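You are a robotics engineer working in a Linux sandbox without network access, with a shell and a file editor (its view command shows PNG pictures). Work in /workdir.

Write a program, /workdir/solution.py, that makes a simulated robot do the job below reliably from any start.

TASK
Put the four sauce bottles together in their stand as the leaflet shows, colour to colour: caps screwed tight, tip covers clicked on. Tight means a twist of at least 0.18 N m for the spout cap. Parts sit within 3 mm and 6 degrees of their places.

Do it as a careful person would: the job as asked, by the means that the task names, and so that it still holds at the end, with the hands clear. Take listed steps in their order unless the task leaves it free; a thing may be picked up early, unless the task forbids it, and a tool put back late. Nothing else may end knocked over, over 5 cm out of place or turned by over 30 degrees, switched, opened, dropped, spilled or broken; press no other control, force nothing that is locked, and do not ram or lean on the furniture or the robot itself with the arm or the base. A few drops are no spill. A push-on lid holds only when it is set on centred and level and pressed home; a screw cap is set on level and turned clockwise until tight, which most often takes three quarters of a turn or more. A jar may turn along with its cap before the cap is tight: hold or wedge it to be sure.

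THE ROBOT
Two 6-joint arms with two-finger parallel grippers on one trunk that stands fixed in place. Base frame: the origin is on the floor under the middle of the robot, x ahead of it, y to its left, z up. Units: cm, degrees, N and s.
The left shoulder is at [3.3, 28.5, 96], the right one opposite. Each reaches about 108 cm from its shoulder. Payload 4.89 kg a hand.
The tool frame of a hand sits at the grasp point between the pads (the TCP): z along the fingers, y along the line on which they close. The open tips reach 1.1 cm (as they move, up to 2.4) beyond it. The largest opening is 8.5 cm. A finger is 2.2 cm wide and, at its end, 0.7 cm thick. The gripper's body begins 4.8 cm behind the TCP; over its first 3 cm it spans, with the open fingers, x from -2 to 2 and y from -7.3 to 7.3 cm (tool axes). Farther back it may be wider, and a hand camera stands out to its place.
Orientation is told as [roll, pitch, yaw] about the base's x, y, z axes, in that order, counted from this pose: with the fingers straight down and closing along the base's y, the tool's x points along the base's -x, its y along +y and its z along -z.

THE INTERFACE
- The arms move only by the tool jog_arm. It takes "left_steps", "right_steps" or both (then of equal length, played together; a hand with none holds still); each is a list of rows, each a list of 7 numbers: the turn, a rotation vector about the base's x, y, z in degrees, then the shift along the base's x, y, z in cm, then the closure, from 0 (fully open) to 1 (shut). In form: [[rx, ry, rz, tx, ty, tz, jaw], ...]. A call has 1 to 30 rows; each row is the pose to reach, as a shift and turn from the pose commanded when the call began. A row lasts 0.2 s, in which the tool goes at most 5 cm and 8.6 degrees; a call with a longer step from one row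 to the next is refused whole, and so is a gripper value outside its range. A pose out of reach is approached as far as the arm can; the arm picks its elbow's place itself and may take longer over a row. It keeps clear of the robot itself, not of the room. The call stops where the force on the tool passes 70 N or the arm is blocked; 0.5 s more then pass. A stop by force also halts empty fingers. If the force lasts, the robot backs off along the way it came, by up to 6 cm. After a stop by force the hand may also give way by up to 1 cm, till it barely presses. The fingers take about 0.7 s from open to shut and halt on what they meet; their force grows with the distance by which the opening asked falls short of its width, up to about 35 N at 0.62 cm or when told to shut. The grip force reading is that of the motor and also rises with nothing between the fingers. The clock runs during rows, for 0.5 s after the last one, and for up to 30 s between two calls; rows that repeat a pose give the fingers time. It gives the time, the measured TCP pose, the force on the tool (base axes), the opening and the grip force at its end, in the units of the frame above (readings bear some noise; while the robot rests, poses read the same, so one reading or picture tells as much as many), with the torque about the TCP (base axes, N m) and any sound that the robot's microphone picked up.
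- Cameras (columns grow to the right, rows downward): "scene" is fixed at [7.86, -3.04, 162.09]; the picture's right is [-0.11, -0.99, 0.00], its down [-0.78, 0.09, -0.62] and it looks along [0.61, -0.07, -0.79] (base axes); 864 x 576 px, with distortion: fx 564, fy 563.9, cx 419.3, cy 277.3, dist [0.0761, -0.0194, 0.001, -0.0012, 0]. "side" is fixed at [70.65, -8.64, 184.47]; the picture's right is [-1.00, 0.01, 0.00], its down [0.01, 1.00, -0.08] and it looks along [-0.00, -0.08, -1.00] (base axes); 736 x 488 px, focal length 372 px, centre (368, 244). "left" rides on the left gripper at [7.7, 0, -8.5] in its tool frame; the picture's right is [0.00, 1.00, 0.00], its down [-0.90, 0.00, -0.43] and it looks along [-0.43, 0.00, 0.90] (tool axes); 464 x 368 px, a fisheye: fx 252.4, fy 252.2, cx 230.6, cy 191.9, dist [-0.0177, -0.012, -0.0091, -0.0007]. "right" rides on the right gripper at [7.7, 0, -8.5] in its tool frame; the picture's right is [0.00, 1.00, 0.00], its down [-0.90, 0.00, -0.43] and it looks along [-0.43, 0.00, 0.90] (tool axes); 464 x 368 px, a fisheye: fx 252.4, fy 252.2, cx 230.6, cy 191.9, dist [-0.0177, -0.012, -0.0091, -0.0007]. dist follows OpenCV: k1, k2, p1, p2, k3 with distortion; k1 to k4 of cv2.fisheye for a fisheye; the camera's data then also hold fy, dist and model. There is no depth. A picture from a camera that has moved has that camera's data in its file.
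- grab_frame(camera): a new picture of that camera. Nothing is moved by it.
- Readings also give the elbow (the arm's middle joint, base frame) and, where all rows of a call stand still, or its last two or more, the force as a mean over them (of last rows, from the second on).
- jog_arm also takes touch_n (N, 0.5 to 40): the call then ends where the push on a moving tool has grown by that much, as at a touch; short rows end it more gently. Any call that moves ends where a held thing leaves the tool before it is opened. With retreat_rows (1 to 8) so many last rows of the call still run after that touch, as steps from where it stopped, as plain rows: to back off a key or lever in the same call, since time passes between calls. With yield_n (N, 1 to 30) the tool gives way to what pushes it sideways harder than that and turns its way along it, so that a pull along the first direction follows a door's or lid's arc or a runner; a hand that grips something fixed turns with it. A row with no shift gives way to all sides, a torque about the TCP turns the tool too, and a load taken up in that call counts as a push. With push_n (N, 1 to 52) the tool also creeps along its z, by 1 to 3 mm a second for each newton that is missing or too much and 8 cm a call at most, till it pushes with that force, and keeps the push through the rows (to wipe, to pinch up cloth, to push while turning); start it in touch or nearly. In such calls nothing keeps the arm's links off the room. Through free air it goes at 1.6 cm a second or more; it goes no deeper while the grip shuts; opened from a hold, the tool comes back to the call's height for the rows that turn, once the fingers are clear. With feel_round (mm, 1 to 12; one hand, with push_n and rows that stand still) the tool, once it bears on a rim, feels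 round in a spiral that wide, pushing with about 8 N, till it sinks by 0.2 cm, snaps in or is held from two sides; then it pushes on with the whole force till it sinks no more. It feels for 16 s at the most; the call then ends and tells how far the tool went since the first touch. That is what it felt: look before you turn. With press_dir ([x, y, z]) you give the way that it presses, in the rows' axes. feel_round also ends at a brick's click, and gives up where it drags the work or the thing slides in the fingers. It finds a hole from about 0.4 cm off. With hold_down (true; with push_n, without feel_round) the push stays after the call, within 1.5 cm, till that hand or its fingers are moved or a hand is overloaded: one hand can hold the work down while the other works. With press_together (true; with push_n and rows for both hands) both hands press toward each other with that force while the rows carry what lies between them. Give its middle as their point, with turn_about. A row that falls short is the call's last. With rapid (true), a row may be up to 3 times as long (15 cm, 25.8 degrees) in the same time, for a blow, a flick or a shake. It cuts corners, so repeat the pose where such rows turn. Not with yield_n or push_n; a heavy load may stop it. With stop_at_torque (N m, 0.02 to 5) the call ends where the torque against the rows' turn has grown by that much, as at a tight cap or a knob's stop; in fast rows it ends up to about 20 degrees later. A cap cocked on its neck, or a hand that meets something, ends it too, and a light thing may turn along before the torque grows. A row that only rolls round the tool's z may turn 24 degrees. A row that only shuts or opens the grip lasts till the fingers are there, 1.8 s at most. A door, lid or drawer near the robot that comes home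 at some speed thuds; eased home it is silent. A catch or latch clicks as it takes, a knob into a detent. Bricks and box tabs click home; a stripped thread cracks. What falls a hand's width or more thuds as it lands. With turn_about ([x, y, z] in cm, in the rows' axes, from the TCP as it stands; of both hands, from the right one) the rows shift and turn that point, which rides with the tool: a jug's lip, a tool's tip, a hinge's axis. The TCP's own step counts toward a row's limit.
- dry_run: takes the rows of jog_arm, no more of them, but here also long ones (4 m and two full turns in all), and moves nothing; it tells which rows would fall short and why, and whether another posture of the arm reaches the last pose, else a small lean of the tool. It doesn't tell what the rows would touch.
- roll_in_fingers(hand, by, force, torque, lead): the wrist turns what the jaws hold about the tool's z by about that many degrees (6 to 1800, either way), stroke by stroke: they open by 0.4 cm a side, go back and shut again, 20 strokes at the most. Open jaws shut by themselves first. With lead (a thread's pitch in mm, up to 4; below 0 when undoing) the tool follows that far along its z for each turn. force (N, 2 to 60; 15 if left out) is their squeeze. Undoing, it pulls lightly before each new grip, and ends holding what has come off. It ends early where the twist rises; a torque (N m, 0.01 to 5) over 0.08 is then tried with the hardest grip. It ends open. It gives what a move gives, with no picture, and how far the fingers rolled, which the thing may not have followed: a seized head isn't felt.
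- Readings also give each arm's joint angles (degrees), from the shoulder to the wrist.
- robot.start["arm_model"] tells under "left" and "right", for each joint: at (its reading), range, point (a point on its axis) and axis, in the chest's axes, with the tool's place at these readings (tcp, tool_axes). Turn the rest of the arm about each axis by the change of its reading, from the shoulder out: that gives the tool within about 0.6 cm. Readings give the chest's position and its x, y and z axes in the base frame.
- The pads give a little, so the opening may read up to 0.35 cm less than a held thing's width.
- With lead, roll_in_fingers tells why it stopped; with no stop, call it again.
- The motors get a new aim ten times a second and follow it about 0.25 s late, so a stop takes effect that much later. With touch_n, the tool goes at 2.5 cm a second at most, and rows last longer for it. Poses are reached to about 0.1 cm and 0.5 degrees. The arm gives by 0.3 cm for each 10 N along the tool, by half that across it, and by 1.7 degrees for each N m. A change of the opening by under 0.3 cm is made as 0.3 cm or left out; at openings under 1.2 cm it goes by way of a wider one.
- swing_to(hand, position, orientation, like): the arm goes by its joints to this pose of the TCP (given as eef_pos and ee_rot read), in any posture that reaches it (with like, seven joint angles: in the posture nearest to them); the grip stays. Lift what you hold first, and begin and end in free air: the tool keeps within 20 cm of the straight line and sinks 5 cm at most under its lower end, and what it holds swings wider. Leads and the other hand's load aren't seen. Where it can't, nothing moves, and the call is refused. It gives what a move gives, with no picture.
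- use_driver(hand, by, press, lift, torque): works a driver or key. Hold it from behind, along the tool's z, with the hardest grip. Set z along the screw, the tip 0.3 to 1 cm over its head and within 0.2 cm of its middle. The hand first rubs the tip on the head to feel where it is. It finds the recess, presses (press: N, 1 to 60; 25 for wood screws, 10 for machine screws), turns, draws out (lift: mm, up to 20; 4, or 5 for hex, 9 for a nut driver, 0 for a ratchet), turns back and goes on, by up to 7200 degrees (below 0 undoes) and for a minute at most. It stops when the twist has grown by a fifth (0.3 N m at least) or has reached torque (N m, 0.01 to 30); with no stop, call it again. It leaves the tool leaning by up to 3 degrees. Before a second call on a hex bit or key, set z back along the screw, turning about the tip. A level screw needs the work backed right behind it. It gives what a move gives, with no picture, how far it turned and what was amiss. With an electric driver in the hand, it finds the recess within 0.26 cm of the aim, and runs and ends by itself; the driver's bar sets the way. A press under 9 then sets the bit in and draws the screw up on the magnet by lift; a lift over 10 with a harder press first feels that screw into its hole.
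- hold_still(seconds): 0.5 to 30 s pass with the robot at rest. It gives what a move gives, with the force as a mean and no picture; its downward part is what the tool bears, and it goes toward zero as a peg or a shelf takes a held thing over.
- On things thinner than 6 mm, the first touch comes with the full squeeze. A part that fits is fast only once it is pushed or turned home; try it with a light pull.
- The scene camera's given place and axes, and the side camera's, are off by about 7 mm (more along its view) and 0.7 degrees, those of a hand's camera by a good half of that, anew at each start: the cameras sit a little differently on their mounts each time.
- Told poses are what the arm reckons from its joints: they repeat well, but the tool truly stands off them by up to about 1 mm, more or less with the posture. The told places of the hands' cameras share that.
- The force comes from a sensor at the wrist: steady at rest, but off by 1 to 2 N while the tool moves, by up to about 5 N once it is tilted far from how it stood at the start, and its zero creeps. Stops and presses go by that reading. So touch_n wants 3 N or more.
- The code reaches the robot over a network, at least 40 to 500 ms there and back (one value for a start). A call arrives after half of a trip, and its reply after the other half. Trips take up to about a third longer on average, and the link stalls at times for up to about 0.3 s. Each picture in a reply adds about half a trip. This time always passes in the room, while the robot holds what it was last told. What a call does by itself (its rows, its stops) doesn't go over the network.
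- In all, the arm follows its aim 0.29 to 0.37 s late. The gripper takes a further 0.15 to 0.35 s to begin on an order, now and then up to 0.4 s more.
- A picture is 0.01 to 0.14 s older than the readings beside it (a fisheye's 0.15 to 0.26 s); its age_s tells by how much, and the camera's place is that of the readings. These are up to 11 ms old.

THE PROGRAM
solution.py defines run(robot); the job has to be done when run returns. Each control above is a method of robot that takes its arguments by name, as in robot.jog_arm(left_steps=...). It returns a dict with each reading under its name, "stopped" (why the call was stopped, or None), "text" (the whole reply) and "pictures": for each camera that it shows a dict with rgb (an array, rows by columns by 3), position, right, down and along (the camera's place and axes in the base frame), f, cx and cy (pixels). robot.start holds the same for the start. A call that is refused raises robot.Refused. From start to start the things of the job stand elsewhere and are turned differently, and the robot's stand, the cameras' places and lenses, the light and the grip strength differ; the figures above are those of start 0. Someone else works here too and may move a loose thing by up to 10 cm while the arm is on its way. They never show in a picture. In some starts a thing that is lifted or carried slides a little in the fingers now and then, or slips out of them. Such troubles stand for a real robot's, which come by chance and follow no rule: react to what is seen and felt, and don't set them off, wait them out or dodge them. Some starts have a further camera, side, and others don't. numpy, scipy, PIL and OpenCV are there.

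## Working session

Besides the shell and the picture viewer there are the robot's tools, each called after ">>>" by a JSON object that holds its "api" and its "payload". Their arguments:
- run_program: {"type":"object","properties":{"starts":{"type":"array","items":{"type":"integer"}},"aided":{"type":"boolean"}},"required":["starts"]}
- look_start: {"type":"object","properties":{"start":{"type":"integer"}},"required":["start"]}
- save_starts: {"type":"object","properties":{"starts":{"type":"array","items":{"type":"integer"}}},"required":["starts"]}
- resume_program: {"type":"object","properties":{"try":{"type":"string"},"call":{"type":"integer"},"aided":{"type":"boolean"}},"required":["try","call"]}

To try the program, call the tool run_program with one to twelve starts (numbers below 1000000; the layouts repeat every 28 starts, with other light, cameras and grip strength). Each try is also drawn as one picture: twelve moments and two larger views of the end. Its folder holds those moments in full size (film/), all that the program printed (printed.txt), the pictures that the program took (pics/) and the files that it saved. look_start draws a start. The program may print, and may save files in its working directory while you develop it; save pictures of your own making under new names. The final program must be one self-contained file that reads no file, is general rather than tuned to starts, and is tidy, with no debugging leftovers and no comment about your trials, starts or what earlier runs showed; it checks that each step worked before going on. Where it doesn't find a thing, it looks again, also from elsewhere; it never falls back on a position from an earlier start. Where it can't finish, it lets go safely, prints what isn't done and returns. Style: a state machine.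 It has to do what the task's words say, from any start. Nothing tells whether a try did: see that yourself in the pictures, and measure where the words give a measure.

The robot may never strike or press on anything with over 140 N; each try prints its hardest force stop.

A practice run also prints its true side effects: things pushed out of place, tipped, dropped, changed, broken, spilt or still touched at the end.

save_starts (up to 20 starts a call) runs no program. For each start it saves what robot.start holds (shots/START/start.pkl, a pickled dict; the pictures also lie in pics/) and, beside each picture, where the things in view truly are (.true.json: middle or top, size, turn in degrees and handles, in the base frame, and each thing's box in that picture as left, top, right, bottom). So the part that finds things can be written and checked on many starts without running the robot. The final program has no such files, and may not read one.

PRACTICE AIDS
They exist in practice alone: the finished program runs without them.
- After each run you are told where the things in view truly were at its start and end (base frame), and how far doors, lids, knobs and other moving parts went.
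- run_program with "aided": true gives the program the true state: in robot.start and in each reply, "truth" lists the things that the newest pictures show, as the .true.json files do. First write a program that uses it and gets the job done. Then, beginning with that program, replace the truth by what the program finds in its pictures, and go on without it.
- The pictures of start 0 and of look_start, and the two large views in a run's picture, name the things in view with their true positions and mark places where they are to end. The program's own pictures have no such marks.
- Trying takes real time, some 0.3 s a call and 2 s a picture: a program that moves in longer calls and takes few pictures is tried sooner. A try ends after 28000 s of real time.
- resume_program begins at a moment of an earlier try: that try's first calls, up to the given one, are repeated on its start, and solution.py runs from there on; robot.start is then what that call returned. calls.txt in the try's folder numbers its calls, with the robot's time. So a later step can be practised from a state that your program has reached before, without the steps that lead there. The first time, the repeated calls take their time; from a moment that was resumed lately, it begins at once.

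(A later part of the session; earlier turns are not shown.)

```bash
cd /workdir/dev && cat /tmp/c17.py; cat m.py; cat use.sh; ls; ls tmp | head -50; cat harness.py 2>/dev/null
```

```text
from m import *
D=pickle.load(open('/workdir/tmp/held.pkl','rb')); ims=[]; R=[]
for e in D:
    P=pose(e); v=view(e); h=e['held']; part=S.Part(h.kind,h.colour,h.middle,h.axis).carried(*P); T=P.rotation
    sight=S.unit(part.middle-v.origin)
    steady=S.close_to(part,(0.12,0.04,0.02),(1.5,0.7,1.5),np.array([np.cross(T[:,1],sight),T[:,1],sight]).T); slid=S.close_to(part,(0.3,0.04,0.7),(15.,0.7,15.),T,S.UNLIKELY)
    a=S.snap(part,[v],steady); s=S.outlines(part,part.point(S.BULK[part.kind]),[v])
    b,c=(S.match(part,s,x) for x in(steady,slid)) if s else (a,a); cf=S.snap(c.part,[v],slid)
    R.append((h.kind,a.cost,a.error,S.coverage(a.part,[v])))
    if e['run'][:3]=='043' or c.cost<b.cost+3 or b.error>1.3 or a.error>.9:
        print(e['run'][-2:],e['n'],h.colour,h.kind,'snap %.1f/%.2f cov %.2f | steady %.1f/%.2f cov %.2f | slid %.1f/%.2f fine %.1f tilt %.0f'%(a.cost,a.error,S.coverage(a.part,[v]),b.cost,b.error,S.coverage(b.part,[v]),c.cost,c.error,cf.cost,S.angle_between(c.part.axis,part.axis)),(a.part.middle-part.middle)@T)
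        ims.append(show(dict(e,tag='%s %d'%(e['run'][-2:],e['n'])),2.5,[a.part],centre=part.middle,half=40))
for k in('valve','cap','cover'): print(k,np.percentile([r[1:] for r in R if r[0]==k],[0,50,90,100],axis=0).T.ravel())
save(ims,7)
import sys,pickle,cv2,numpy as np,glob,os
sys.path.insert(0,'/workdir/dev'); import sol as S
np.set_printoptions(precision=2,suppress=True,linewidth=200)
def rundir(run): return sorted(glob.glob(f'/workdir/runs/{run}*'))[0]
def load(f):
    e=pickle.load(open(f,'rb'))
    if e['pic']['rgb'].ndim==1: e['pic']['rgb']=cv2.imdecode(e['pic']['rgb'],1)
    return e
def entries(run): return [load(f) for f in sorted(glob.glob(rundir(run)+'/log/[0-9]*.pkl'))]
def entry(run,n): return load(rundir(run)+f'/log/{n:04d}.pkl')
def pose(e):
    h=e['cam']; return S.Pose(np.array(e['read'][h+'_eef_pos']),S.Rotation.from_euler('xyz',e['read'][h+'_ee_rot'],degrees=True).as_matrix()@S.FINGERS_DOWN)
def view(e):
    l=S.Lens(e['pic'])
    if e['mount']:
        l.mount,l.white=e['mount'][:2]
        if len(e['mount'])>2: l.offset=e['mount'][2]
        else: l.offset=(pose(e).eye-e['pic']['position'])@S.told_axes(e['pic']); l.mount=l.mount+np.r_[0.07*S.CAMERA_AXES[0],0,0,0]
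    return S.View(e['pic'],l,e['read'][e['cam']+'_opening'])
def save(ims,cols,name='a'):
    ims=list(ims); H=max(i.shape[0] for i in ims); W=max(i.shape[1] for i in ims)
    ims=[np.pad(i,((0,H-i.shape[0]),(0,W-i.shape[1]),(0,0))) for i in ims]
    cols=min(cols,len(ims))
    while len(ims)%cols: ims.append(ims[0]*0)
    cv2.imwrite(f'/workdir/tmp/{name}.png',np.vstack([np.hstack(ims[r:r+cols]) for r in range(0,len(ims),cols)])[...,::-1])
def show(e,sc=1,parts=(),pts=None,centre=None,half=60,g=0.8):
    v=view(e); im=(255*(e['pic']['rgb']/255)**g).astype('u1'); o=np.zeros(2)
    if centre is not None:
        c=v.project(np.array(centre,float)).round().astype(int); c=np.clip(c,half,[464-half,368-half]); o=c-half; im=im[o[1]:o[1]+2*half,o[0]:o[0]+2*half]
    im=cv2.resize(im,None,fx=sc,fy=sc,interpolation=cv2.INTER_CUBIC)
    P=[]
    for p in parts:
        a,b=S.across(p.axis); t=np.radians(np.arange(0,360,10))[:,None]
        rings=[(r,h) for r,h in p.shape.outline if r>0] if p.kind!='seal' else [(1.8,.25),(2.3,.25)]
        P+=[p.point(h)+r*(a*np.cos(t)+b*np.sin(t)) for r,h in rings]
    if pts is not None: P.append(np.reshape(pts,(-1,3)))
    if P:
        for q in (v.project(np.vstack(P))-o+0.5)*sc-0.5: cv2.circle(im,tuple(int(round(x)) for x in q),0 if sc<2 else 1,(255,0,255),-1)
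    cv2.putText(im,e['tag'],(5,14),0,0.45,(0,255,0),1); return im
if __name__=='__main__':
    run=sys.argv[1]; sc=float(sys.argv[2]); cols=int(sys.argv[3]); ns=[int(x) for x in sys.argv[4:]]
    E=[entry(run,n) for n in ns] if ns else entries(run)
    save([show(e,sc) for e in E],cols)
import json, functools
def pure_pic(run,n):
    f=glob.glob(rundir(run)+f'/pics/{n:03d}_*.png')[0]; p=json.load(open(f[:-4]+'.json')); p['rgb']=cv2.imread(f)[...,::-1].copy(); p['cam']=f[:-4].split('_')[-1]
    R=S.told_axes(p)@S.CAMERA_AXES.T; p['pose']=S.Pose(np.array(p['position'])-R@(S.CAMERA_PLACE+([.08,.06,.07] if p['cam']=='right' else [0,.02,.04])),R); return p
@functools.lru_cache(None)
def pure_lens(run,cam):
    ns=[int(os.path.basename(f)[:3]) for f in sorted(glob.glob(rundir(run)+f'/pics/???_{cam}.png'))][1:5 if cam=='right' else 4]; P=[pure_pic(run,n) for n in ns]
    l=S.Lens(P[0]); l.calibrate(P,[p['pose'] for p in P]); return l
def pure_entry(run,n,opening,**more):
    p=pure_pic(run,n); h=p['cam']; l=pure_lens(run,h)
    return dict(tag=f'{run[-2:]} {n}',run=run,n=n,cam=h,pic=p,mount=(l.mount,l.white,l.offset),read={h+'_eef_pos':p['pose'].position,h+'_ee_rot':S.Rotation.from_matrix(p['pose'].rotation@S.FINGERS_DOWN).as_euler('xyz',degrees=True),h+'_opening':opening},**more)
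#!/bin/bash
# use.sh 'keyword arguments of harness.run'
cd /workdir; dev/build.sh
cat > solution.py <<F
import sys; sys.path.insert(0,'/workdir/dev')
import harness
def run(robot): harness.run(robot,$1)
F
__pycache__
ba.py
build.sh
crop.py
drops.py
ev.py
harness.py
kin.py
lay.py
learnhand.py
m.py
mont.py
nud.sh
p.sh
pics.py
probe.py
py
sol.py
src
sub.py
t.sh
use.sh
vis.py
z.py
"""Development wrapper: logs calls, pictures and truth, saves the job at each step for resuming."""
import sys, os, pickle, time, traceback, glob
sys.path.insert(0,'/workdir/dev')
import numpy as np
import sol as S
np.set_printoptions(precision=2,suppress=True,linewidth=200)
import copyreg, cv2
copyreg.pickle(S.Shape,lambda x:(eval,("__import__('sol').SHAPES[%r]"%min(S.SHAPES,key=lambda k:abs(S.SHAPES[k].height-x.height)),)))
class Proxy:
    def __init__(s,r,n=0):
        s.r=r; s.start=r.start; s.Refused=r.Refused; s.n=n; s.calls=open('trace.txt','w'); s.job=None; s.state=''; s.last=r.start; s.k=0; s.t0=time.time()
        os.makedirs('log',exist_ok=True)
    def jog_arm(s,**kw):
        s.k+=1
        if s.k>s.most or time.time()-s.t0>s.secs: raise Stop
        kw=s.inject(kw)
        L=s.r.jog_arm(**kw); s.n+=1; s.last=L
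        h='left' if 'left_steps' in kw else 'right'; rows=kw[h+'_steps']
        ex=[l for l in L['text'].split('\n') if l.startswith('heard')]
        print(s.n,s.state,h[0],len(rows),np.round(rows[-1],2),{k:(np.round(v,2) if k=='turn_about' else v) for k,v in kw.items() if 'steps' not in k},'->',L[h+'_eef_pos'],L[h+'_ee_rot'],'F',L[h+'_wrist_force'],'T',L[h+'_wrist_torque'],'w',L[h+'_opening'],L['stopped'] or '',ex or '','t',L['t'],file=s.calls,flush=True)
        if (ex and 'snap' not in ex[0]) or 'held thing' in str(L['stopped']) and s.state not in('push_seal','let_go'): print('   ',s.n,s.state,ex,str(L['stopped'])[:60])
        return L
    def inject(s,kw):
        "test of the recoveries: let go of the load on the way"
        j=s.job; h='left' if 'left_steps' in kw else 'right'; rows=kw[h+'_steps']; a=[a for a in j.arms if a.hand==h][0]
        first=s.before=='pick_up'; s.before=s.state
        if not(first and a.held and s.state in('bring','set_aside') and len(rows)>=8 and len(kw)==1 and s.drop.get(j.kind,0)>0 and j.setbacks[j.step]<1): return kw
        s.drop[j.kind]-=1; n=int(s.rng.integers(2,min(len(rows)-2,9))); c=max(0,1-(a.width+0.9)/8.53); out=rows[:n]
        if j.kind=='bottle':
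            out=rows[:min(n,3)]; w=S.heading(s.rng.random()*360)
            out+=[list(map(float,S.turn_vector(S.turn(w*7*k)@S.turn(out[-1][:3]))))+out[-1][3:] for k in range(1,6)]; out+=[out[-1][:6]+[c]]*5
        else: out+=[r[:6]+[c] for r in rows[n:n+2]]; out+=[out[-1]]*3
        out+=[out[-1][:6]+[1.0]]*5; print('    injected drop',s.n+1,j.kind)
        return {h+'_steps':out}
    def grab_frame(s,camera):
        r=s.r.grab_frame(camera=camera); s.n+=1
        j=s.job; a=[a for a in j.arms if a.hand==camera][0]
        e=dict(tag=f'{s.n} {s.state} {j.sauce} {j.kind}',n=s.n,state=s.state,cam=camera,pic=dict(r['pictures'][camera],rgb=cv2.imencode('.png',r['pictures'][camera]['rgb'])[1].ravel()),truth=r.get('truth'),read={k:v for k,v in s.last.items() if k not in('pictures','text','truth')},kind=j.kind,sauce=j.sauce,part=j.part,held=a.held,room=j.room,mount=None if a.lens is None else (a.lens.mount,a.lens.white,a.lens.offset))
        pickle.dump(e,open(f'log/{s.n:04d}.pkl','wb')); print(s.n,s.state,'picture',camera,file=s.calls,flush=True)
        return r
STATES='survey next_step find_part search pick_up set_aside bring set_on let_go push_seal run_down click_on check_fit hold_bottle tighten recover finish give_up'.split()
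class Stop(Exception): pass
def run(robot,resume=None,until=None,limit=None,verbose=True,most=1800,secs=4000,only=None,drop={}):
    P=Proxy(robot); P.drop=dict(drop); P.before=''; P.rng=np.random.default_rng(int(abs(robot.start['right_eef_pos'][0])*100)); P.most=most; P.secs=secs; job=S.Job(P); P.job=job
    if resume:
        d=pickle.load(open(glob.glob(f'/workdir/runs/{resume[0]}*/log/job{resume[1]:04d}.pkl')[0],'rb')); P.n=resume[1]
        job.room.__dict__.update(d['room'].__dict__); job.tight=d['tight']
        for a,(lens,op) in zip(job.arms,d['arms']): a.lens=lens; a.opening=op
    def wrap(name):
        f=getattr(S.Job,name)
        def g():
            P.state=name
            if name=='next_step':
                pickle.dump(dict(room=job.room,tight=job.tight,arms=[(a.lens,a.opening) for a in job.arms]),open(f'log/job{P.n:04d}.pkl','wb'))
            n=P.n; r=f(job)
            if name=='next_step':
                if verbose: print(f'[{P.n}] {job.sauce} {job.kind} t={P.last["t"]}',flush=True)
                if until and job.kind==until: raise Stop
            if name=='find_part' and job.grasp and verbose and r and r.__name__=='pick_up':
                g=job.grasp; print('   ',n,job.part.middle,'tilt %.0f az %.0f'%(job.part.tilt,S.azimuth_of(job.part.axis)),g.arm.hand,g.purpose,S.HOLDS[job.kind].index(g.hold),'lean %.0f'%g.pose.lean)
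            if name=='survey' and only:
                def hard(x):
                    G=[S.plan_grasp(job.arms,p,x) for p in job.room.loose if p.colour==x and p.kind in('cap','cover')]
                    return max(g.cost if g else 99 for g in G)
                job.abandoned=set(sorted(S.SAUCES,key=hard)[:4-only])
            if name=='search': print('   ',n,'search')
            if limit and sum(job.setbacks.values())>=limit: raise Stop
            return r
        g.__name__=name; setattr(job,name,g)
    for n in [n for n in dir(S.Job) if n in STATES or n in getattr(S,'MORE',())]: wrap(n)
    if resume: job.survey=job.next_step
    try: job.run()
    except Stop: print('stopped by harness')
    except Exception: traceback.print_exc(file=sys.stdout)
    print('calls',P.n,'t',P.last['t'],'cpu %.0f'%time.process_time(),'setbacks',sum(job.setbacks.values()))ls: cannot access 'tmp': No such file or directory
```

```bash
cd /workdir/dev && cat src/6_arm* src/7_plan*
```

```text
# --------------------------------------------------------------------------- moving the arms

PARKED = {"right": Pose(np.array([30.0, -55.0, 112.0]), aim(0)), "left": Pose(np.array([30.0, 55.0, 112.0]), aim(0))}
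ROW_SHIFT, ROW_TURN, ROW_ROLL, ROWS_PER_CALL = 3.5, 7.0, 18.0, 20
TRAVEL_MARGIN, APPROACH = 1.5, 4.5


class Link:
    """The robot, its newest readings, and the sounds that it has heard."""

    def __init__(self, robot):
        self.robot, self.reply, self.sounds = robot, robot.start, []

    def jog(self, **arguments):
        try:
            self.reply = self.robot.jog_arm(**arguments)
        except self.robot.Refused as refusal:
            raise Setback(f"a move was refused: {refusal}") from None
        self.sounds += [line for line in self.reply["text"].splitlines() if line.startswith("heard")]

    def heard(self, sound):
        return any(sound in line for line in self.sounds)


def line(start, goal, step=ROW_SHIFT):
    """Poses along the straight way between two poses."""
    distance, angle = start.gap(goal)
    count = int(max(distance / step, angle / ROW_TURN)) + 1
    rotation, shift = turn_vector(goal.rotation @ start.rotation.T), goal.position - start.position
    return [Pose(start.position + shift * share, turn(rotation * share) @ start.rotation)
            for share in np.arange(1, count + 1) / count]


class Arm:
    """One arm with its gripper and its camera."""

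    def __init__(self, link, hand, room):
        self.link, self.hand, self.room = link, hand, room
        self.other = self.lens = None
        self.opening = FULL_OPENING
        self.held = self.held_width = None

    def reading(self, name):
        return np.array(self.link.reply[f"{self.hand}_{name}"], float)

    @property
    def pose(self):
        rotation = Rotation.from_euler("xyz", self.reading("ee_rot"), degrees=True).as_matrix()
        return Pose(self.reading("eef_pos"), rotation @ FINGERS_DOWN)

    @property
    def stance(self):
        """The present posture, brought within the joint ranges that plans keep to."""
        return posture(self.hand, *self.pose, nearest=True)

    @property
    def width(self):
        return float(self.reading("opening"))

    @property
    def load(self):
        """The held part in the base frame."""
        return self.held.carried(*self.pose)

    def torque_about(self, axis):
        """The torque on the hand about an upright axis."""
        lever = (self.pose.position - axis) / 100
        return (self.reading("wrist_torque") + np.cross(lever, self.reading("wrist_force")))[2]

    def joints(self, pose):
        found = posture(self.hand, *pose)
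        return found.joints if found else None

    # ---- room to move

    def balls(self, pose, opening, held=None, nearest=False):
        """The arm, the hand and what it holds as balls; None if the pose is out of reach."""
        found = posture(self.hand, *pose, nearest)
        if found is None:
            return None
        outline = hand_balls(round(opening, 1))
        return np.vstack([found.balls, placed(np.vstack([outline, held.balls()]) if held else outline, *pose)])

    def clearance(self, poses, opening, held=None, skip=(), other=None):
        """For each pose the free distance to things and to the ground; other is the other arm as balls."""
        bodies = [self.balls(pose, opening, held) for pose in poses]
        if any(body is None for body in bodies):
            return np.full((2, len(poses)), -np.inf)
        points, radii = np.array(bodies)[..., :3], bodies[0][:, 3]
        things = self.room.to_things(points, skip)
        if other is not None:
            things = np.minimum(things, (norm(points[..., None, :] - other[:, :3]) - other[:, 3]).min(-1) - 0.7)
        return np.array([(things - radii).min(-1), (self.room.to_ground(points) - radii).min(-1)])

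    def body(self):
        return self.balls(self.pose, self.width, self.held, nearest=True)

    def joint_path(self, poses):
        """Poses at most a row apart that lead through the given ones with even joint speeds."""
        path = []
        for start, goal in zip(poses, poses[1:]):
            first, last = self.joints(start), self.joints(goal)
            rough = [pose_of(self.hand, joints) for joints in np.linspace(first, last, 9)]
            gaps = np.array([a.gap(b) for a, b in zip(rough, rough[1:])]).max(0) / (ROW_SHIFT, ROW_TURN)
            if gaps.max() > 1e-3:
                between = np.linspace(first, last, int(gaps.max() * 8) + 2)[1:-1]
                path += [pose_of(self.hand, joints) for joints in between] + [goal, goal]
        return path or [poses[-1]]

    def raised(self, pose, level):
        """A pose lifted until hand and load are above a level, and drawn in as far as the reach asks."""
        body = self.balls(pose, self.width, self.held)
        rise = max(level - (body[:, 2] - body[:, 3]).min(), 0)
        inward = unit((ARM_BASE[self.hand] - pose.position) * FLAT)
        candidates = (pose.shifted(UP * rise + inward * pull) for pull in np.arange(0, 25, 1.5))
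        return next((candidate for candidate in candidates if self.joints(candidate) is not None), pose)

    def detours(self, start, goal):
        """Lists of poses to go by, the plainest first."""
        if norm((goal.position - start.position) * FLAT) < 7.5 and start.gap(goal)[1] < 25:
            yield []
        cruise = max([part.middle[2] + part.shape.size for part in self.room.loose] + [78.0]) + 1.5
        for level in sorted({cruise} | {level for level in (83.0, 88.0, 93.0, 97.0, 102.0) if level > cruise}):
            yield [self.raised(start, level), self.raised(goal, level)]
        for level, back in product((cruise, 93.0, 102.0), (8.0, 16.0)):
            vias = [self.raised(start, level), self.raised(goal, level)]
            for way in (-self.room.stand.v, unit((ARM_BASE[self.hand] - goal.position) * FLAT)):
                drawn = [via.shifted(way * back) for via in vias]
                for middle in (drawn[:1], drawn[1:], drawn):
                    yield [vias[0], *middle, vias[1]]
                yield [vias[0], drawn[1], goal.shifted(way * back)]
                yield [start.shifted(way * back), drawn[0], vias[1]]

    def route(self, goal):
        """A free way to a pose; the margin may be smaller only close to its ends."""
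        start = pose_of(self.hand, self.stance.joints)
        lead_in = line(self.pose, start) if self.joints(self.pose) is None else []
        if self.joints(start) is None or self.joints(goal) is None:
            raise Setback(f"the {self.hand} arm does not reach its place")
        if self.room.stand is None:
            return lead_in + self.joint_path([start, goal])
        opening, other = max(self.width, self.opening), self.other.body()
        for vias in self.detours(start, goal):
            if any(self.joints(via) is None for via in vias):
                continue
            path = self.joint_path([start, *vias, goal])
            fine = [start] + [pose for a, b in zip([start] + path, path) for pose in line(a, b, 1.8)]
            free = self.clearance(fine, opening, self.held, other=other).min(0)
            run = np.cumsum([0] + [norm(b.position - a.position) for a, b in zip(fine, fine[1:])])
            needed = np.minimum(np.minimum(free[0] + 0.1 * run, free[-1] + 0.1 * (run[-1] - run)) - 0.3, TRAVEL_MARGIN)
            if np.isfinite(free).all() and (free >= needed).all():
                return lead_in + path
        raise Setback(f"the {self.hand} arm has no free way")

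    # ---- moves

    def jog(self, rows, **options):
        """Play rows of (turn, shift); tells why they were stopped, if they were."""
        closure = 1 - self.opening / FULL_OPENING
        steps = [[float(value) for value in (*rotation, *shift, closure)] for rotation, shift in rows]
        self.link.jog(**{f"{self.hand}_steps": steps}, **options)
        if self.held and self.width < self.held_width - 0.45:
            raise Setback(f"the {self.held} has slipped")
        return self.link.reply["stopped"]

    def follow(self, path, **options):
        for first in range(0, len(path), ROWS_PER_CALL):
            position, rotation = self.pose
            stop = self.jog([(turn_vector(pose.rotation @ rotation.T), pose.position - position)
                             for pose in path[first:first + ROWS_PER_CALL]], **options)
            if stop:
                return stop
        return None

    def shift(self, offset, step=2.0, **options):
        """Move by an offset from the pose that was last commanded."""
        count = min(int(norm(offset) / step) + 1, 28)
        return self.jog([(np.zeros(3), offset * min(n / count, 1)) for n in range(1, count + 2)], **options)

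    def back_off(self, offset):
        """Move clear of a contact; a stop on the way does not keep the hand there."""
        goal = self.pose.shifted(offset)
        if self.shift(offset):
            self.follow(line(self.pose, goal, 2.0))

    def glide(self, goal, touch=6.0):
        """Go straight to a pose, gently; tells whether it was reached without a touch."""
        self.follow(line(self.pose, goal, 1.5) + [goal], touch_n=touch)
        return self.pose.gap(goal)[0] < 0.3

    def settle(self, goal):
        """Go to a pose close by, as exactly as the arm can."""
        for _ in range(2):
            distance, angle = self.pose.gap(goal)
            if distance < 0.08 and angle < 0.6:
                break
            if self.follow(line(self.pose, goal, 2.0) + [goal]):
                raise Setback(f"the {self.hand} hand met something")

    def travel(self, goal, opening=None):
        if opening is not None:
            self.opening = opening
        for _ in range(2):
            stop = self.follow(self.route(goal) + [goal])
            if stop and "held thing" not in stop:
                raise Setback(f"the {self.hand} arm was stopped on its way: {stop}")
            distance, angle = self.pose.gap(goal)
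            if distance < 0.5 and angle < 2:
                return
        raise Setback(f"the {self.hand} arm did not get to its place")

    def room_to_turn(self, axis, way):
        """How far the hand can turn about an upright axis, counterclockwise if way is 1 and clockwise if it is -1."""
        start, before = self.pose, self.stance.joints
        skip = [part for part in self.room.parts if norm((part.middle - axis) * FLAT) < 1]
        for angle in range(10, 330, 10):
            pose = start.turned(UP * way * angle, axis)
            joints = self.joints(pose)
            if (joints is None or abs(joints[5]) > JOINT_RANGE[5, 1] - 6 or abs(joints - before).max() > 30
                    or self.clearance([pose], max(self.width, self.opening), skip=skip).min() < 0.1):
                break
            before = joints
        return angle - 10

    def twist(self, angle, axis, step=None, **options):
        """Turn about an upright axis; tells why it was stopped, if it was."""
        step = step or (ROW_ROLL if self.pose.lean < 1.8 else ROW_TURN)
        for part in np.diff(np.linspace(0, angle, int(abs(angle) / step / 27) + 2)):
            count = int(abs(part) / step) + 1
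            pivot = [float(value) for value in (axis - self.pose.position) * FLAT]
            stop = self.jog([(UP * part * min(n / count, 1), np.zeros(3)) for n in range(1, count + 3)],
                            turn_about=pivot, **options)
            if stop:
                return stop
        return None

    def feel_down(self, depth, step=0.12, force=4):
        """Go down by up to a depth; tells whether the hand or its load has touched something."""
        return bool(self.shift(-UP * depth, step, touch_n=force))

    def withdraw(self):
        """Move up and back, out of the place where the fingers have worked."""
        self.back_off(APPROACH * unit(UP - self.pose.rotation[:, 2]))

    def park(self):
        if self.pose.gap(PARKED[self.hand])[0] > 2:
            self.travel(PARKED[self.hand])

    def grip(self, opening):
        self.opening = opening
        self.jog([(np.zeros(3), np.zeros(3))] * 3)

    def release(self, opening):
        self.held = None
        self.grip(opening)

    def still_holds(self):
        """Shut the fingers again; tells whether they find something between them."""
        self.held_width = 0.0
        self.grip(0.0)
        self.held_width = self.width
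        return self.width > 0.2

    # ---- pictures

    def picture(self):
        return self.link.robot.grab_frame(camera=self.hand)["pictures"][self.hand]

    def look(self):
        return View(self.picture(), self.lens, self.width)

    def look_at(self, point, spots, skip=(), side=None):
        """Look at a point from a free place that puts it at one of some spots of the tool frame.

        If side is given, the camera is to look down at a slant from that side.
        """
        outward, now = azimuth_of(point - ARM_BASE[self.hand]), self.stance.joints
        leans = [(0, 0)] + [(lean, outward + off) for lean in (15, 30, 45) for off in (0, -50, 50)]
        options = []
        for (rank, spot), (lean, toward), yaw in product(enumerate(spots), leans, range(0, 360, 30)):
            rotation = aim(yaw, lean, toward)
            pose = Pose(point - rotation @ spot, rotation)
            joints = self.joints(pose)
            if joints is not None:
                cost = rank + lean / 20 + abs(joints[5]) / 120 + abs(joints - now).max() / 200
                cost += (abs(angle_between(pose.eye - point, UP) - 22) if side is None
                         else 2 * angle_between(pose.eye - point, 0.55 * side + UP)) / 25
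                options.append((cost, len(options), pose))
        for _, _, pose in sorted(options):
            if (self.clearance([pose], FULL_OPENING, self.held, other=self.other.body()).min() > TRAVEL_MARGIN
                    and not self.room.hides(pose.eye, point, skip)):
                self.travel(pose, None if self.held else max(self.opening, 6.0))
                return self.look()
        raise Setback(f"the {self.hand} hand has no place to look from")


# --------------------------------------------------------------------------- planning grasps

# A way to take a part: the most that it is good for, the height of the pads over the part's base, the width
# there, the opening to come with, how far the tips reach past that point, and by how much they close askew of
# straight across. With holds that stop short of the point, the fingers feel their way further down.
# The uses are "fit", "raise" (stand it up on a free spot) and "move" (lay it down where it is easier to take).
Hold = namedtuple("Hold", "use height width opening depth skew", defaults=[0])
HOLDS = {kind: [Hold(*hold) for hold in holds] for kind, holds in {
    "bottle": [("fit", 12.4, 3.4, 5.5, 0.7), ("raise", 9.3, 5.0, 7.4, 1.2), ("raise", 9.3, 5.0, 6.2, 1.2),
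               ("move", 6.0, 5.0, 6.6, 0.9), ("move", 2.5, 5.0, 6.6, 0.9)],
    "seal": [("fit", 0.25, 0.75, 1.6, 0.25), ("fit", 0.25, 0.75, 1.8, -0.1), ("move", 0.25, 4.4, 5.6, -0.1)],
    "valve": [("fit", 1.55, 1.2, 3.0, 0.42), ("raise", 0.72, 3.5, 4.8, 0.5)],
    "cap": [("fit", 1.5, 4.5, 5.7, 0.9), ("move", 1.1, 4.8, 6.2, 0.9, 26), ("move", 4.1, 2.2, 3.6, 0.6),
            ("move", 4.1, 2.2, 3.8, 0.6, 40)],
    "cover": [("fit", 0.95, 1.32, 2.7, 0.58), ("move", 0.9, 1.8, 3.0, 0.5, 90), ("move", 0.9, 1.9, 3.2, 0.5, 25),
              ("move", 0.9, 2.1, 3.3, 0.5, 55), ("move", 0.9, 1.8, 2.8, -0.3, 90), ("move", 0.9, 1.3, 2.4, -0.3)],
}.items()}
RIGHTS_ITSELF = {"bottle": 0, "seal": 0, "valve": 50, "cap": 25, "cover": 0}  # from this tilt, when let go
MOST_LEAN, GROUND_GAP = 55.0, 0.1
# Where the held part hovers for the last look: how far over the top of what it goes on, and how far beside it.
HOVER = {"bottle": (1.5, 0.0), "seal": (4.0, 3.0), "valve": (4.0, 2.5), "cap": (4.5, 2.7), "cover": (2.2, 4.0)}
CAP_BACKDROP, LABEL_BACKDROP = (4.2, 14.0), (8.7, 0.0)
TOPS = {"bottle": 3.8, "seal": 13.0, "valve": 13.0, "cap": 14.3, "cover": 17.25}  # over the cup's floor

Grasp = namedtuple("Grasp", "arm hold pose approach held purpose cost")
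Drop = namedtuple("Drop", "pose part")


def tidied(part):
    """The part with a tilt that is within the noise of a plain one set to that."""
    for tilt in (0, 90, 180):
        if abs(part.tilt - tilt) < LEAST_TILT:
            return part.moved(part.middle, sin(radians(tilt)) * unit(part.axis * FLAT) + cos(radians(tilt)) * UP)
    return part


def orientations(part, hold, level):
    """Tool orientations whose pads fit a hold; level is a direction to count from for an upright part."""
    first = unit(np.cross(part.axis, UP)) if abs(part.axis[2]) < 0.999 else level
    if hold.skew:
        angles = {hold.skew, 180 - hold.skew, 180 + hold.skew, 360 - hold.skew}
        closings = [turn(UP * angle) @ first for angle in angles]
    else:
        closings = [turn(part.axis * angle) @ first for angle in range(0, 360, 15)]
    for closing in closings:
        if abs(closing[2]) < 0.52:
            for pitch in span(60, 7.5):
                forward = turn(closing * pitch) @ unit(closing * closing[2] - UP)
                yield np.array([np.cross(closing, forward), closing, forward]).T


def grip_pose(part, hold, rotation, to_ground, side=0):
    """The pose with a hold's point between the pads and the fingers clear of all else; None if there is none."""
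    point = part.point(hold.height) + rotation[:, 1] * side * SEAL_OFFSET
    tip = reach_of_tips(hold.width)
    fingers = np.vstack([hand_balls(round(hold.width + 0.3, 1)), hand_balls(hold.opening)])
    fingers = fingers[fingers[:, 2] > -4]
    in_line = rotation[:, 2] @ part.axis < -0.997
    aside, rise = grid(span(0 if in_line else 0.8, 0.2), np.arange(0, 0.9, 0.08)).T[..., None]
    positions = point - rotation[:, 2] * (tip - hold.depth) + aside * rotation[:, 0] + rise * UP
    off_middle, _, along = ((point - positions) @ rotation).T
    usable = (np.abs(off_middle) <= 0.85) & (tip - along >= min(0.6 * hold.depth, 0.33, hold.depth - 0.1))
    positions = positions[usable][np.argsort((np.abs(off_middle) + 2 * rise[:, 0])[usable])]
    points = positions[:, None] + fingers[:, :3] @ rotation.T
    free = to_ground(points) if part.kind == "seal" else np.minimum(to_ground(points), part.distance(points))
    positions = positions[(free - fingers[:, 3]).min(1) >= GROUND_GAP]
    return Pose(positions[0], rotation) if len(positions) else None


def centred(held, hold, side):
    """A part in the tool frame, as the closing pads have lined it up."""
    axis = held.axis if hold.skew else unit(held.axis * [1, 0, 1])
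    point = held.point(hold.height) * [1, 0, 1] - [0, side * SEAL_OFFSET, 0]
    return held.moved(point + axis * (held.shape.height / 2 - hold.height), axis)


def strain(joints):
    """A cost for joints near the ends of their ranges."""
    spare = np.minimum(joints - JOINT_RANGE[:, 0], JOINT_RANGE[:, 1] - joints)
    return np.maximum(1 - spare / 12, 0).sum() * 1.5 + abs(joints[5]) / 200


def upright(rotation, held):
    """The nearest tool orientation in which a held part's axis points up."""
    return turn(swing(rotation @ held.axis, UP)) @ rotation


def hover_over(held, rotation, seat, shun=CAP_BACKDROP):
    """The pose from which the camera sees both a held part and its seat.

    The line of sight past a cover keeps off a circle (radius, height) round the seat that has its colour.
    """
    over, beside = HOVER[held.kind]
    height = TOPS[held.kind] + over + held.shape.height / 2
    away, sight = -unit(rotation[:, 0] * FLAT), rotation @ (held.middle - CAMERA_PLACE)
    if held.kind == "cover":
        beside = max(beside, shun[0] + (height - shun[1]) * (sight @ away) / min(sight[2], -1))
    middle = at_height(seat.middle, CUP_FLOOR + height) + away * beside * (rotation[2, 0] > -0.3)
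    return Pose(middle - rotation @ held.middle, rotation)


def over_cover(rotation, cover):
    """The pose in which the shut finger tips, pointing straight down, touch a fitted cover."""
    return Pose(cover.top + UP * reach_of_tips(0.0), plumb(rotation))


def plan_fitting(arm, held, sauce):
    """The orientation in which a held part goes into its seat best; None if there is none."""
    room, options = arm.room, []
    seat = room.seat(held.kind, sauce)
    for yaw in range(0, 360, 15):
        rotation = upright(aim(room.stand.yaw + yaw), held)
        final, hover = Pose(seat.middle - rotation @ held.middle, rotation), hover_over(held, rotation, seat)
        poses = [final, hover]
        if held.kind == "cover":
            poses += [hover_over(held, rotation, seat, LABEL_BACKDROP), over_cover(rotation, seat).shifted(UP * 3)]
        joints = [arm.joints(pose) for pose in poses]
        if all(entry is not None for entry in joints):
            off_front = angle_between((rotation[:, 0] - 2 * rotation[:, 2]) * FLAT, -room.stand.v)
            options.append((max(map(strain, joints)) + off_front / 60, yaw, final, hover))
    width = HOLDS[held.kind][0].opening
    for _, _, final, hover in sorted(options):
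        if (arm.clearance([final, hover], width, skip=room.stack(sauce)).min() > 0.4
                and arm.clearance([hover], width, held).min() > 0.8):
            return final.rotation
    return None


def free_spots(room, part):
    """Places with much room round them that the right hand reaches from straight above, the best first."""
    spots = table_map(room, TABLE_TOP)[::5, ::5]
    spots[..., 2] = room.floor_under(spots)
    free = np.minimum(room.to_things(spots + UP, [part]), room.to_steps(spots) + 1.5)
    free = np.minimum(free, room.inside_table(spots) - 1.5)
    reach = norm((spots - ARM_BASE["right"]) * FLAT)
    score = np.minimum(free, 8) + 3 - norm((spots - part.middle) * FLAT) / 40 - np.maximum(reach - 74, 0) / 8
    return peaks(score * (free > part.shape.radius + 2.2) * (reach > 48) * (reach < 86), spots, 0, 5)[:8]


def plan_drop(arm, held, hold, rotation, part, sauce, follow_up):
    """Where and how to set down a part that is held in an orientation; None if there is no good way.

    With follow_up it must be possible to take the part from there and get on with it.
    """
    for spot in free_spots(arm.room, part):
        options = []
        for yaw in range(0, 360, 20):
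            turned = turn(UP * yaw) @ rotation
            pose = Pose(spot - turned @ held.middle, turned)
            body = placed(np.vstack([hand_balls(hold.opening), hand_balls(round(hold.width, 1)), held.balls()]), *pose)
            pose = pose.shifted(UP * (spot[2] + GROUND_GAP - (body[:, 2] - body[:, 3]).min()))
            joints = arm.joints(pose)
            if joints is not None:
                top_end = (turned @ held.axis) * FLAT
                options.append((strain(joints) - top_end @ unit(ARM_BASE["right"] - spot), yaw, pose))
        tried = 0
        for _, _, pose in sorted(options):
            things, ground = arm.clearance([pose, pose.shifted(UP * APPROACH)], hold.opening, held, [part]).min(1)
            if things < 1.0 or ground < 0:
                continue
            lying = held.carried(*pose)
            if lying.tilt <= RIGHTS_ITSELF[part.kind] + 1:
                lying = lying.moved(lying.point(0) + UP * lying.shape.height / 2, UP)
            lying = lying.resting_on(spot[2])
            if not follow_up or plan_grasp([arm if arm.hand == "right" else arm.other], lying, sauce, part):
                return Drop(pose, lying)
            tried += 1
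            if tried == 3:
                break
    return None


def drop_rotation(grasp_rotation, held, purpose):
    """The orientation, apart from its yaw, in which a held part is set down."""
    if purpose != "raise":
        return grasp_rotation
    rotation = upright(FINGERS_DOWN, held)
    excess = max(angle_between(rotation[:, 2], -UP) - MOST_LEAN, 0)
    return turn(unit(np.cross(rotation[:, 2], -UP)) * excess) @ rotation


def purposes(part, hold, rotation):
    """What a grasp can be used for, with a cost for each."""
    slant, firm = angle_between(rotation[:, 2], -part.axis), hold.use != "move"
    if hold.use == "fit" and slant <= {"cover": MOST_LEAN, "seal": 4}.get(part.kind, 1):
        yield "fit", (slant / 40) ** 2 + (1.5 if rotation[:, 0] @ part.axis < -0.2 else 0)
    if firm and slant <= MOST_LEAN + RIGHTS_ITSELF[part.kind]:
        lever = abs(hold.height - BULK[part.kind])
        yield "raise", 6 + lever + (min(slant, MOST_LEAN) / 40) ** 2 + max(slant - MOST_LEAN, 0) / 12
    elif firm and part.tilt > 150 and slant < MOST_LEAN + 100:
        yield "raise", 6 + slant / 20
    if part.tilt > 10 or not firm:
        yield "move", 20


def plan_grasp(arms, part, sauce, instead_of=None):
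    """The best way to take a part; None if there is none.

    instead_of is the part's present self when this looks ahead to a place where it is to be laid.
    """
    room, skip, part = arms[0].room, [part, instead_of], tidied(part)
    options = []
    for rank, hold in enumerate(HOLDS[part.kind]):
        sides = (1, -1) if part.kind == "seal" and hold.use == "fit" else (0,)
        for rotation in orientations(part, hold, room.table.v):
            cost = 2 * rank + (angle_between(rotation[:, 2], -UP) / 40) ** 2 + 6 * abs(rotation[2, 1])
            if part.kind == "seal":
                cost += 3 * abs(rotation[:, 1] @ room.table.u)
            for (purpose, extra), arm, side in product(purposes(part, hold, rotation), arms, sides):
                if purpose != "move" or not instead_of:
                    total = cost + extra + (2 if arm.hand == "left" else 0)
                    options.append((total, len(options), arm, hold, rotation, side, purpose))
    best = None
    for cost, _, arm, hold, rotation, side, purpose in sorted(options):
        if best and cost >= best.cost:
            break
        if arm.joints(Pose(part.point(hold.height) - rotation[:, 2] * 1.5, rotation)) is None:
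            continue
        pose = grip_pose(part, hold, rotation, room.to_ground, side)
        if pose is None:
            continue
        approach = pose.shifted(APPROACH * unit(UP - rotation[:, 2]))
        things, ground = arm.clearance(line(approach, pose, 1.2) + [approach], hold.opening, skip=skip).min(1)
        if things < 0.15 or ground < 0.05:
            continue
        cost += 3 * max(1.2 - things, 0) + max(strain(arm.joints(entry)) for entry in (pose, approach))
        cost += abs(arm.joints(approach) - arm.stance.joints).max() / 150
        cost += abs((part.point(hold.height) - pose.position) @ rotation[:, 0])
        cost += sum(4 for way, place in room.failed_grasps if way == hold and np.less(place.gap(pose), (2.0, 25)).all())
        if best and cost >= best.cost:
            continue
        held = centred(part.relative_to(*pose), hold, side)
        if purpose == "fit":
            possible = plan_fitting(arm, held, sauce) is not None
        else:
            possible = plan_drop(arm, held, hold, drop_rotation(rotation, held, purpose), instead_of or skip[0], sauce,
                                 follow_up=purpose == "move")
        if possible:
            best = Grasp(arm, hold, pose, approach, held, purpose, cost)
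    return best


# The hand that holds a bottle comes from the front, leaning over its camera; the other twists the cap from above.
BODY_HEIGHT, BODY_OPENING, BODY_GRIP, STROKE = 79.8, 5.8, 4.6, 60.0
Teamwork = namedtuple("Teamwork", "holder body before twister skirt above")


def plan_tightening(arms, sauce):
    """How one hand can hold a bottle while the other twists its cap; None if they cannot."""
    room, hold = arms[0].room, HOLDS["cap"][0]
    cap, stack, overreach = room.seat("cap", sauce), room.stack(sauce), reach_of_tips(hold.width) - hold.depth
    for holder, twister in (arms, arms[::-1]):
        for lean, depth in product((62, 68, 56), (1.2, 1.5)):
            rotation = aim(room.stand.yaw + 90, lean, room.stand.yaw + 90)
            body = Pose(at_height(cap.middle, BODY_HEIGHT) - room.stand.v * depth, rotation)
            before = body.shifted(-7 * rotation[:, 2])
            if holder.clearance(line(before, body, 1.5) + [before], BODY_OPENING, skip=stack).min() < 0.1:
                continue
            outward, options = azimuth_of(cap.middle - ARM_BASE[twister.hand]), []
            for slant, off, flip in product(range(0, 41, 5), range(0, 360, 15), (0, 180)):
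                rotation = aim(outward + off + flip, slant, outward + off)
                skirt = Pose(cap.point(hold.height) - rotation[:, 2] * overreach, rotation)
                poses = [skirt.turned(-UP * angle, cap.middle) for angle in np.linspace(0, STROKE + 15, 6)]
                poses += [pose.shifted(UP * 6) for pose in poses[::5]]
                joints = [twister.joints(pose) for pose in poses]
                if all(entry is not None for entry in joints) and np.abs(np.diff(joints[:6], axis=0)).max() < 40:
                    options.append((slant / 15 + max(map(strain, joints)), len(options), poses))
            holding = holder.balls(body, BODY_OPENING)
            for _, _, poses in sorted(options):
                if twister.clearance(poses, hold.opening, skip=stack, other=holding).min() > 0.2:
                    return Teamwork(holder, body, before, twister, poses[0], poses[6])
    return None
```

```bash
cd /workdir/dev && time ./py /tmp/c17.py
```

```text
29 189 yellow cover snap 11.0/0.69 cov 0.94 | steady 52.4/2.61 cov 0.94 | slid 52.7/1.87 fine 17.8 tilt 21 [ 0.07 -0.02  0.04]
29 325 yellow cover snap 11.3/0.79 cov 0.92 | steady 55.3/2.57 cov 0.93 | slid 53.0/1.88 fine 18.7 tilt 29 [ 0.08 -0.02  0.05]
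41 171 green cover snap 8.8/0.58 cov 0.96 | steady 42.6/2.21 cov 0.96 | slid 48.5/1.89 fine 13.5 tilt 11 [ 0.03 -0.    0.01]
51 179 brown cover snap 10.9/0.71 cov 0.75 | steady 29.4/1.35 cov 0.75 | slid 35.3/1.24 fine 12.2 tilt 12 [0.01 0.01 0.  ]
31 326 brown cap snap 7.2/0.39 cov 0.95 | steady 22.6/0.96 cov 0.95 | slid 24.1/0.84 fine 8.2 tilt 1 [-0.2   0.01 -0.2 ]
38 547 brown cover snap 11.0/0.73 cov 0.89 | steady 64.7/2.57 cov 0.70 | slid 58.2/2.26 fine 18.4 tilt 19 [0.02 0.   0.01]
38 565 brown cover snap 11.4/0.76 cov 0.90 | steady 68.1/3.01 cov 0.70 | slid 59.2/2.45 fine 19.8 tilt 16 [ 0.02 -0.    0.01]
38 583 brown cover snap 9.5/0.69 cov 0.90 | steady 69.4/3.19 cov 0.69 | slid 61.8/2.58 fine 19.0 tilt 21 [-0.02 -0.01 -0.02]
38 749 yellow cover snap 12.6/0.96 cov 0.96 | steady 20.9/0.94 cov 0.95 | slid 25.3/0.64 fine 14.5 tilt 8 [ 0.03 -0.03  0.02]
38 796 red cover snap 6.7/0.44 cov 0.48 | steady 26.0/1.58 cov 0.48 | slid 32.2/1.51 fine 7.6 tilt 4 [0.05 0.   0.04]
42 311 blue valve snap 13.0/0.95 cov 0.79 | steady 34.4/1.55 cov 0.77 | slid 42.2/1.43 fine 19.0 tilt 5 [0.08 0.04 0.06]
42 503 yellow cap snap 4.4/0.36 cov 0.95 | steady 24.9/1.30 cov 0.95 | slid 35.3/1.29 fine 9.0 tilt 1 [-0.02 -0.04 -0.  ]
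42 754 brown cover snap 9.1/0.61 cov 0.93 | steady 66.9/2.93 cov 0.73 | slid 73.6/2.03 fine 31.5 tilt 1 [0.02 0.02 0.01]
42 772 brown cover snap 10.0/0.65 cov 0.91 | steady 65.2/2.91 cov 0.71 | slid 74.4/2.07 fine 28.1 tilt 18 [0.02 0.   0.01]
60 560 brown cover snap 2.1/0.25 cov 0.73 | steady 67.6/2.94 cov 0.45 | slid 52.8/1.95 fine 20.8 tilt 28 [-0.03 -0.01 -0.02]
62 599 brown cover snap 1.2/0.19 cov 0.92 | steady 77.5/2.16 cov 0.58 | slid 88.6/2.16 fine 33.8 tilt 1 [-0.01 -0.01 -0.  ]
63 589 brown cover snap 4.4/0.41 cov 0.87 | steady 76.2/2.93 cov 0.59 | slid 56.5/2.12 fine 20.2 tilt 5 [-0.03 -0.   -0.02]
64 757 brown cover snap 7.0/0.61 cov 0.39 | steady 68.5/3.15 cov 0.24 | slid 64.0/2.71 fine 17.7 tilt 18 [-0.01 -0.03 -0.01]
64 849 yellow cover snap 10.1/0.80 cov 0.94 | steady 63.3/2.94 cov 0.94 | slid 66.8/2.05 fine 24.6 tilt 31 [0.02 0.01 0.01]
68 708 brown cover snap 1.7/0.22 cov 0.44 | steady 14.8/0.99 cov 0.44 | slid 25.3/0.90 fine 7.6 tilt 0 [ 0.01 -0.01  0.01]
68 710 brown cover snap 1.8/0.21 cov 0.90 | steady 15.9/1.04 cov 0.89 | slid 35.7/0.92 fine 16.7 tilt 19 [ 0.01 -0.01  0.01]
68 766 brown cover snap 10.6/0.49 cov 0.95 | steady 78.2/2.17 cov 0.55 | slid 82.8/2.33 fine 35.3 tilt 20 [-0.08 -0.   -0.06]
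67 705 brown cover snap 1.8/0.24 cov 0.69 | steady 95.4/2.48 cov 0.32 | slid 76.4/2.20 fine 28.7 tilt 17 [-0.    0.01 -0.  ]
67 707 brown cover snap 1.6/0.23 cov 0.59 | steady 15.3/1.06 cov 0.59 | slid 27.3/1.05 fine 7.6 tilt 0 [-0.    0.01 -0.  ]
68 837 red cover snap 10.9/0.56 cov 0.98 | steady 16.6/0.52 cov 0.98 | slid 27.7/0.70 fine 18.3 tilt 10 [-0.03 -0.01 -0.02]
68 254 blue valve snap 1.2/0.18 cov 0.99 | steady 34.3/1.85 cov 0.99 | slid 45.4/1.86 fine 6.7 tilt 1 [-0.03 -0.01 -0.02]
68 276 blue valve snap 1.8/0.22 cov 1.00 | steady 37.9/1.99 cov 1.00 | slid 48.5/2.02 fine 6.8 tilt 1 [-0.03 -0.01 -0.02]
valve [ 0.55  1.76  3.3  12.97  0.11  0.2   0.26  0.95  0.79  1.    1.    1.  ]
cap [2.68 4.05 7.25 8.38 0.26 0.37 0.48 0.57 0.91 0.98 0.99 0.99]
cover [ 0.49  5.48 11.04 12.64  0.1   0.44  0.76  0.96  0.39  0.92  0.97  1.  ]
real	0m17.413s
user	0m16.862s
sys	0m0.753s
```

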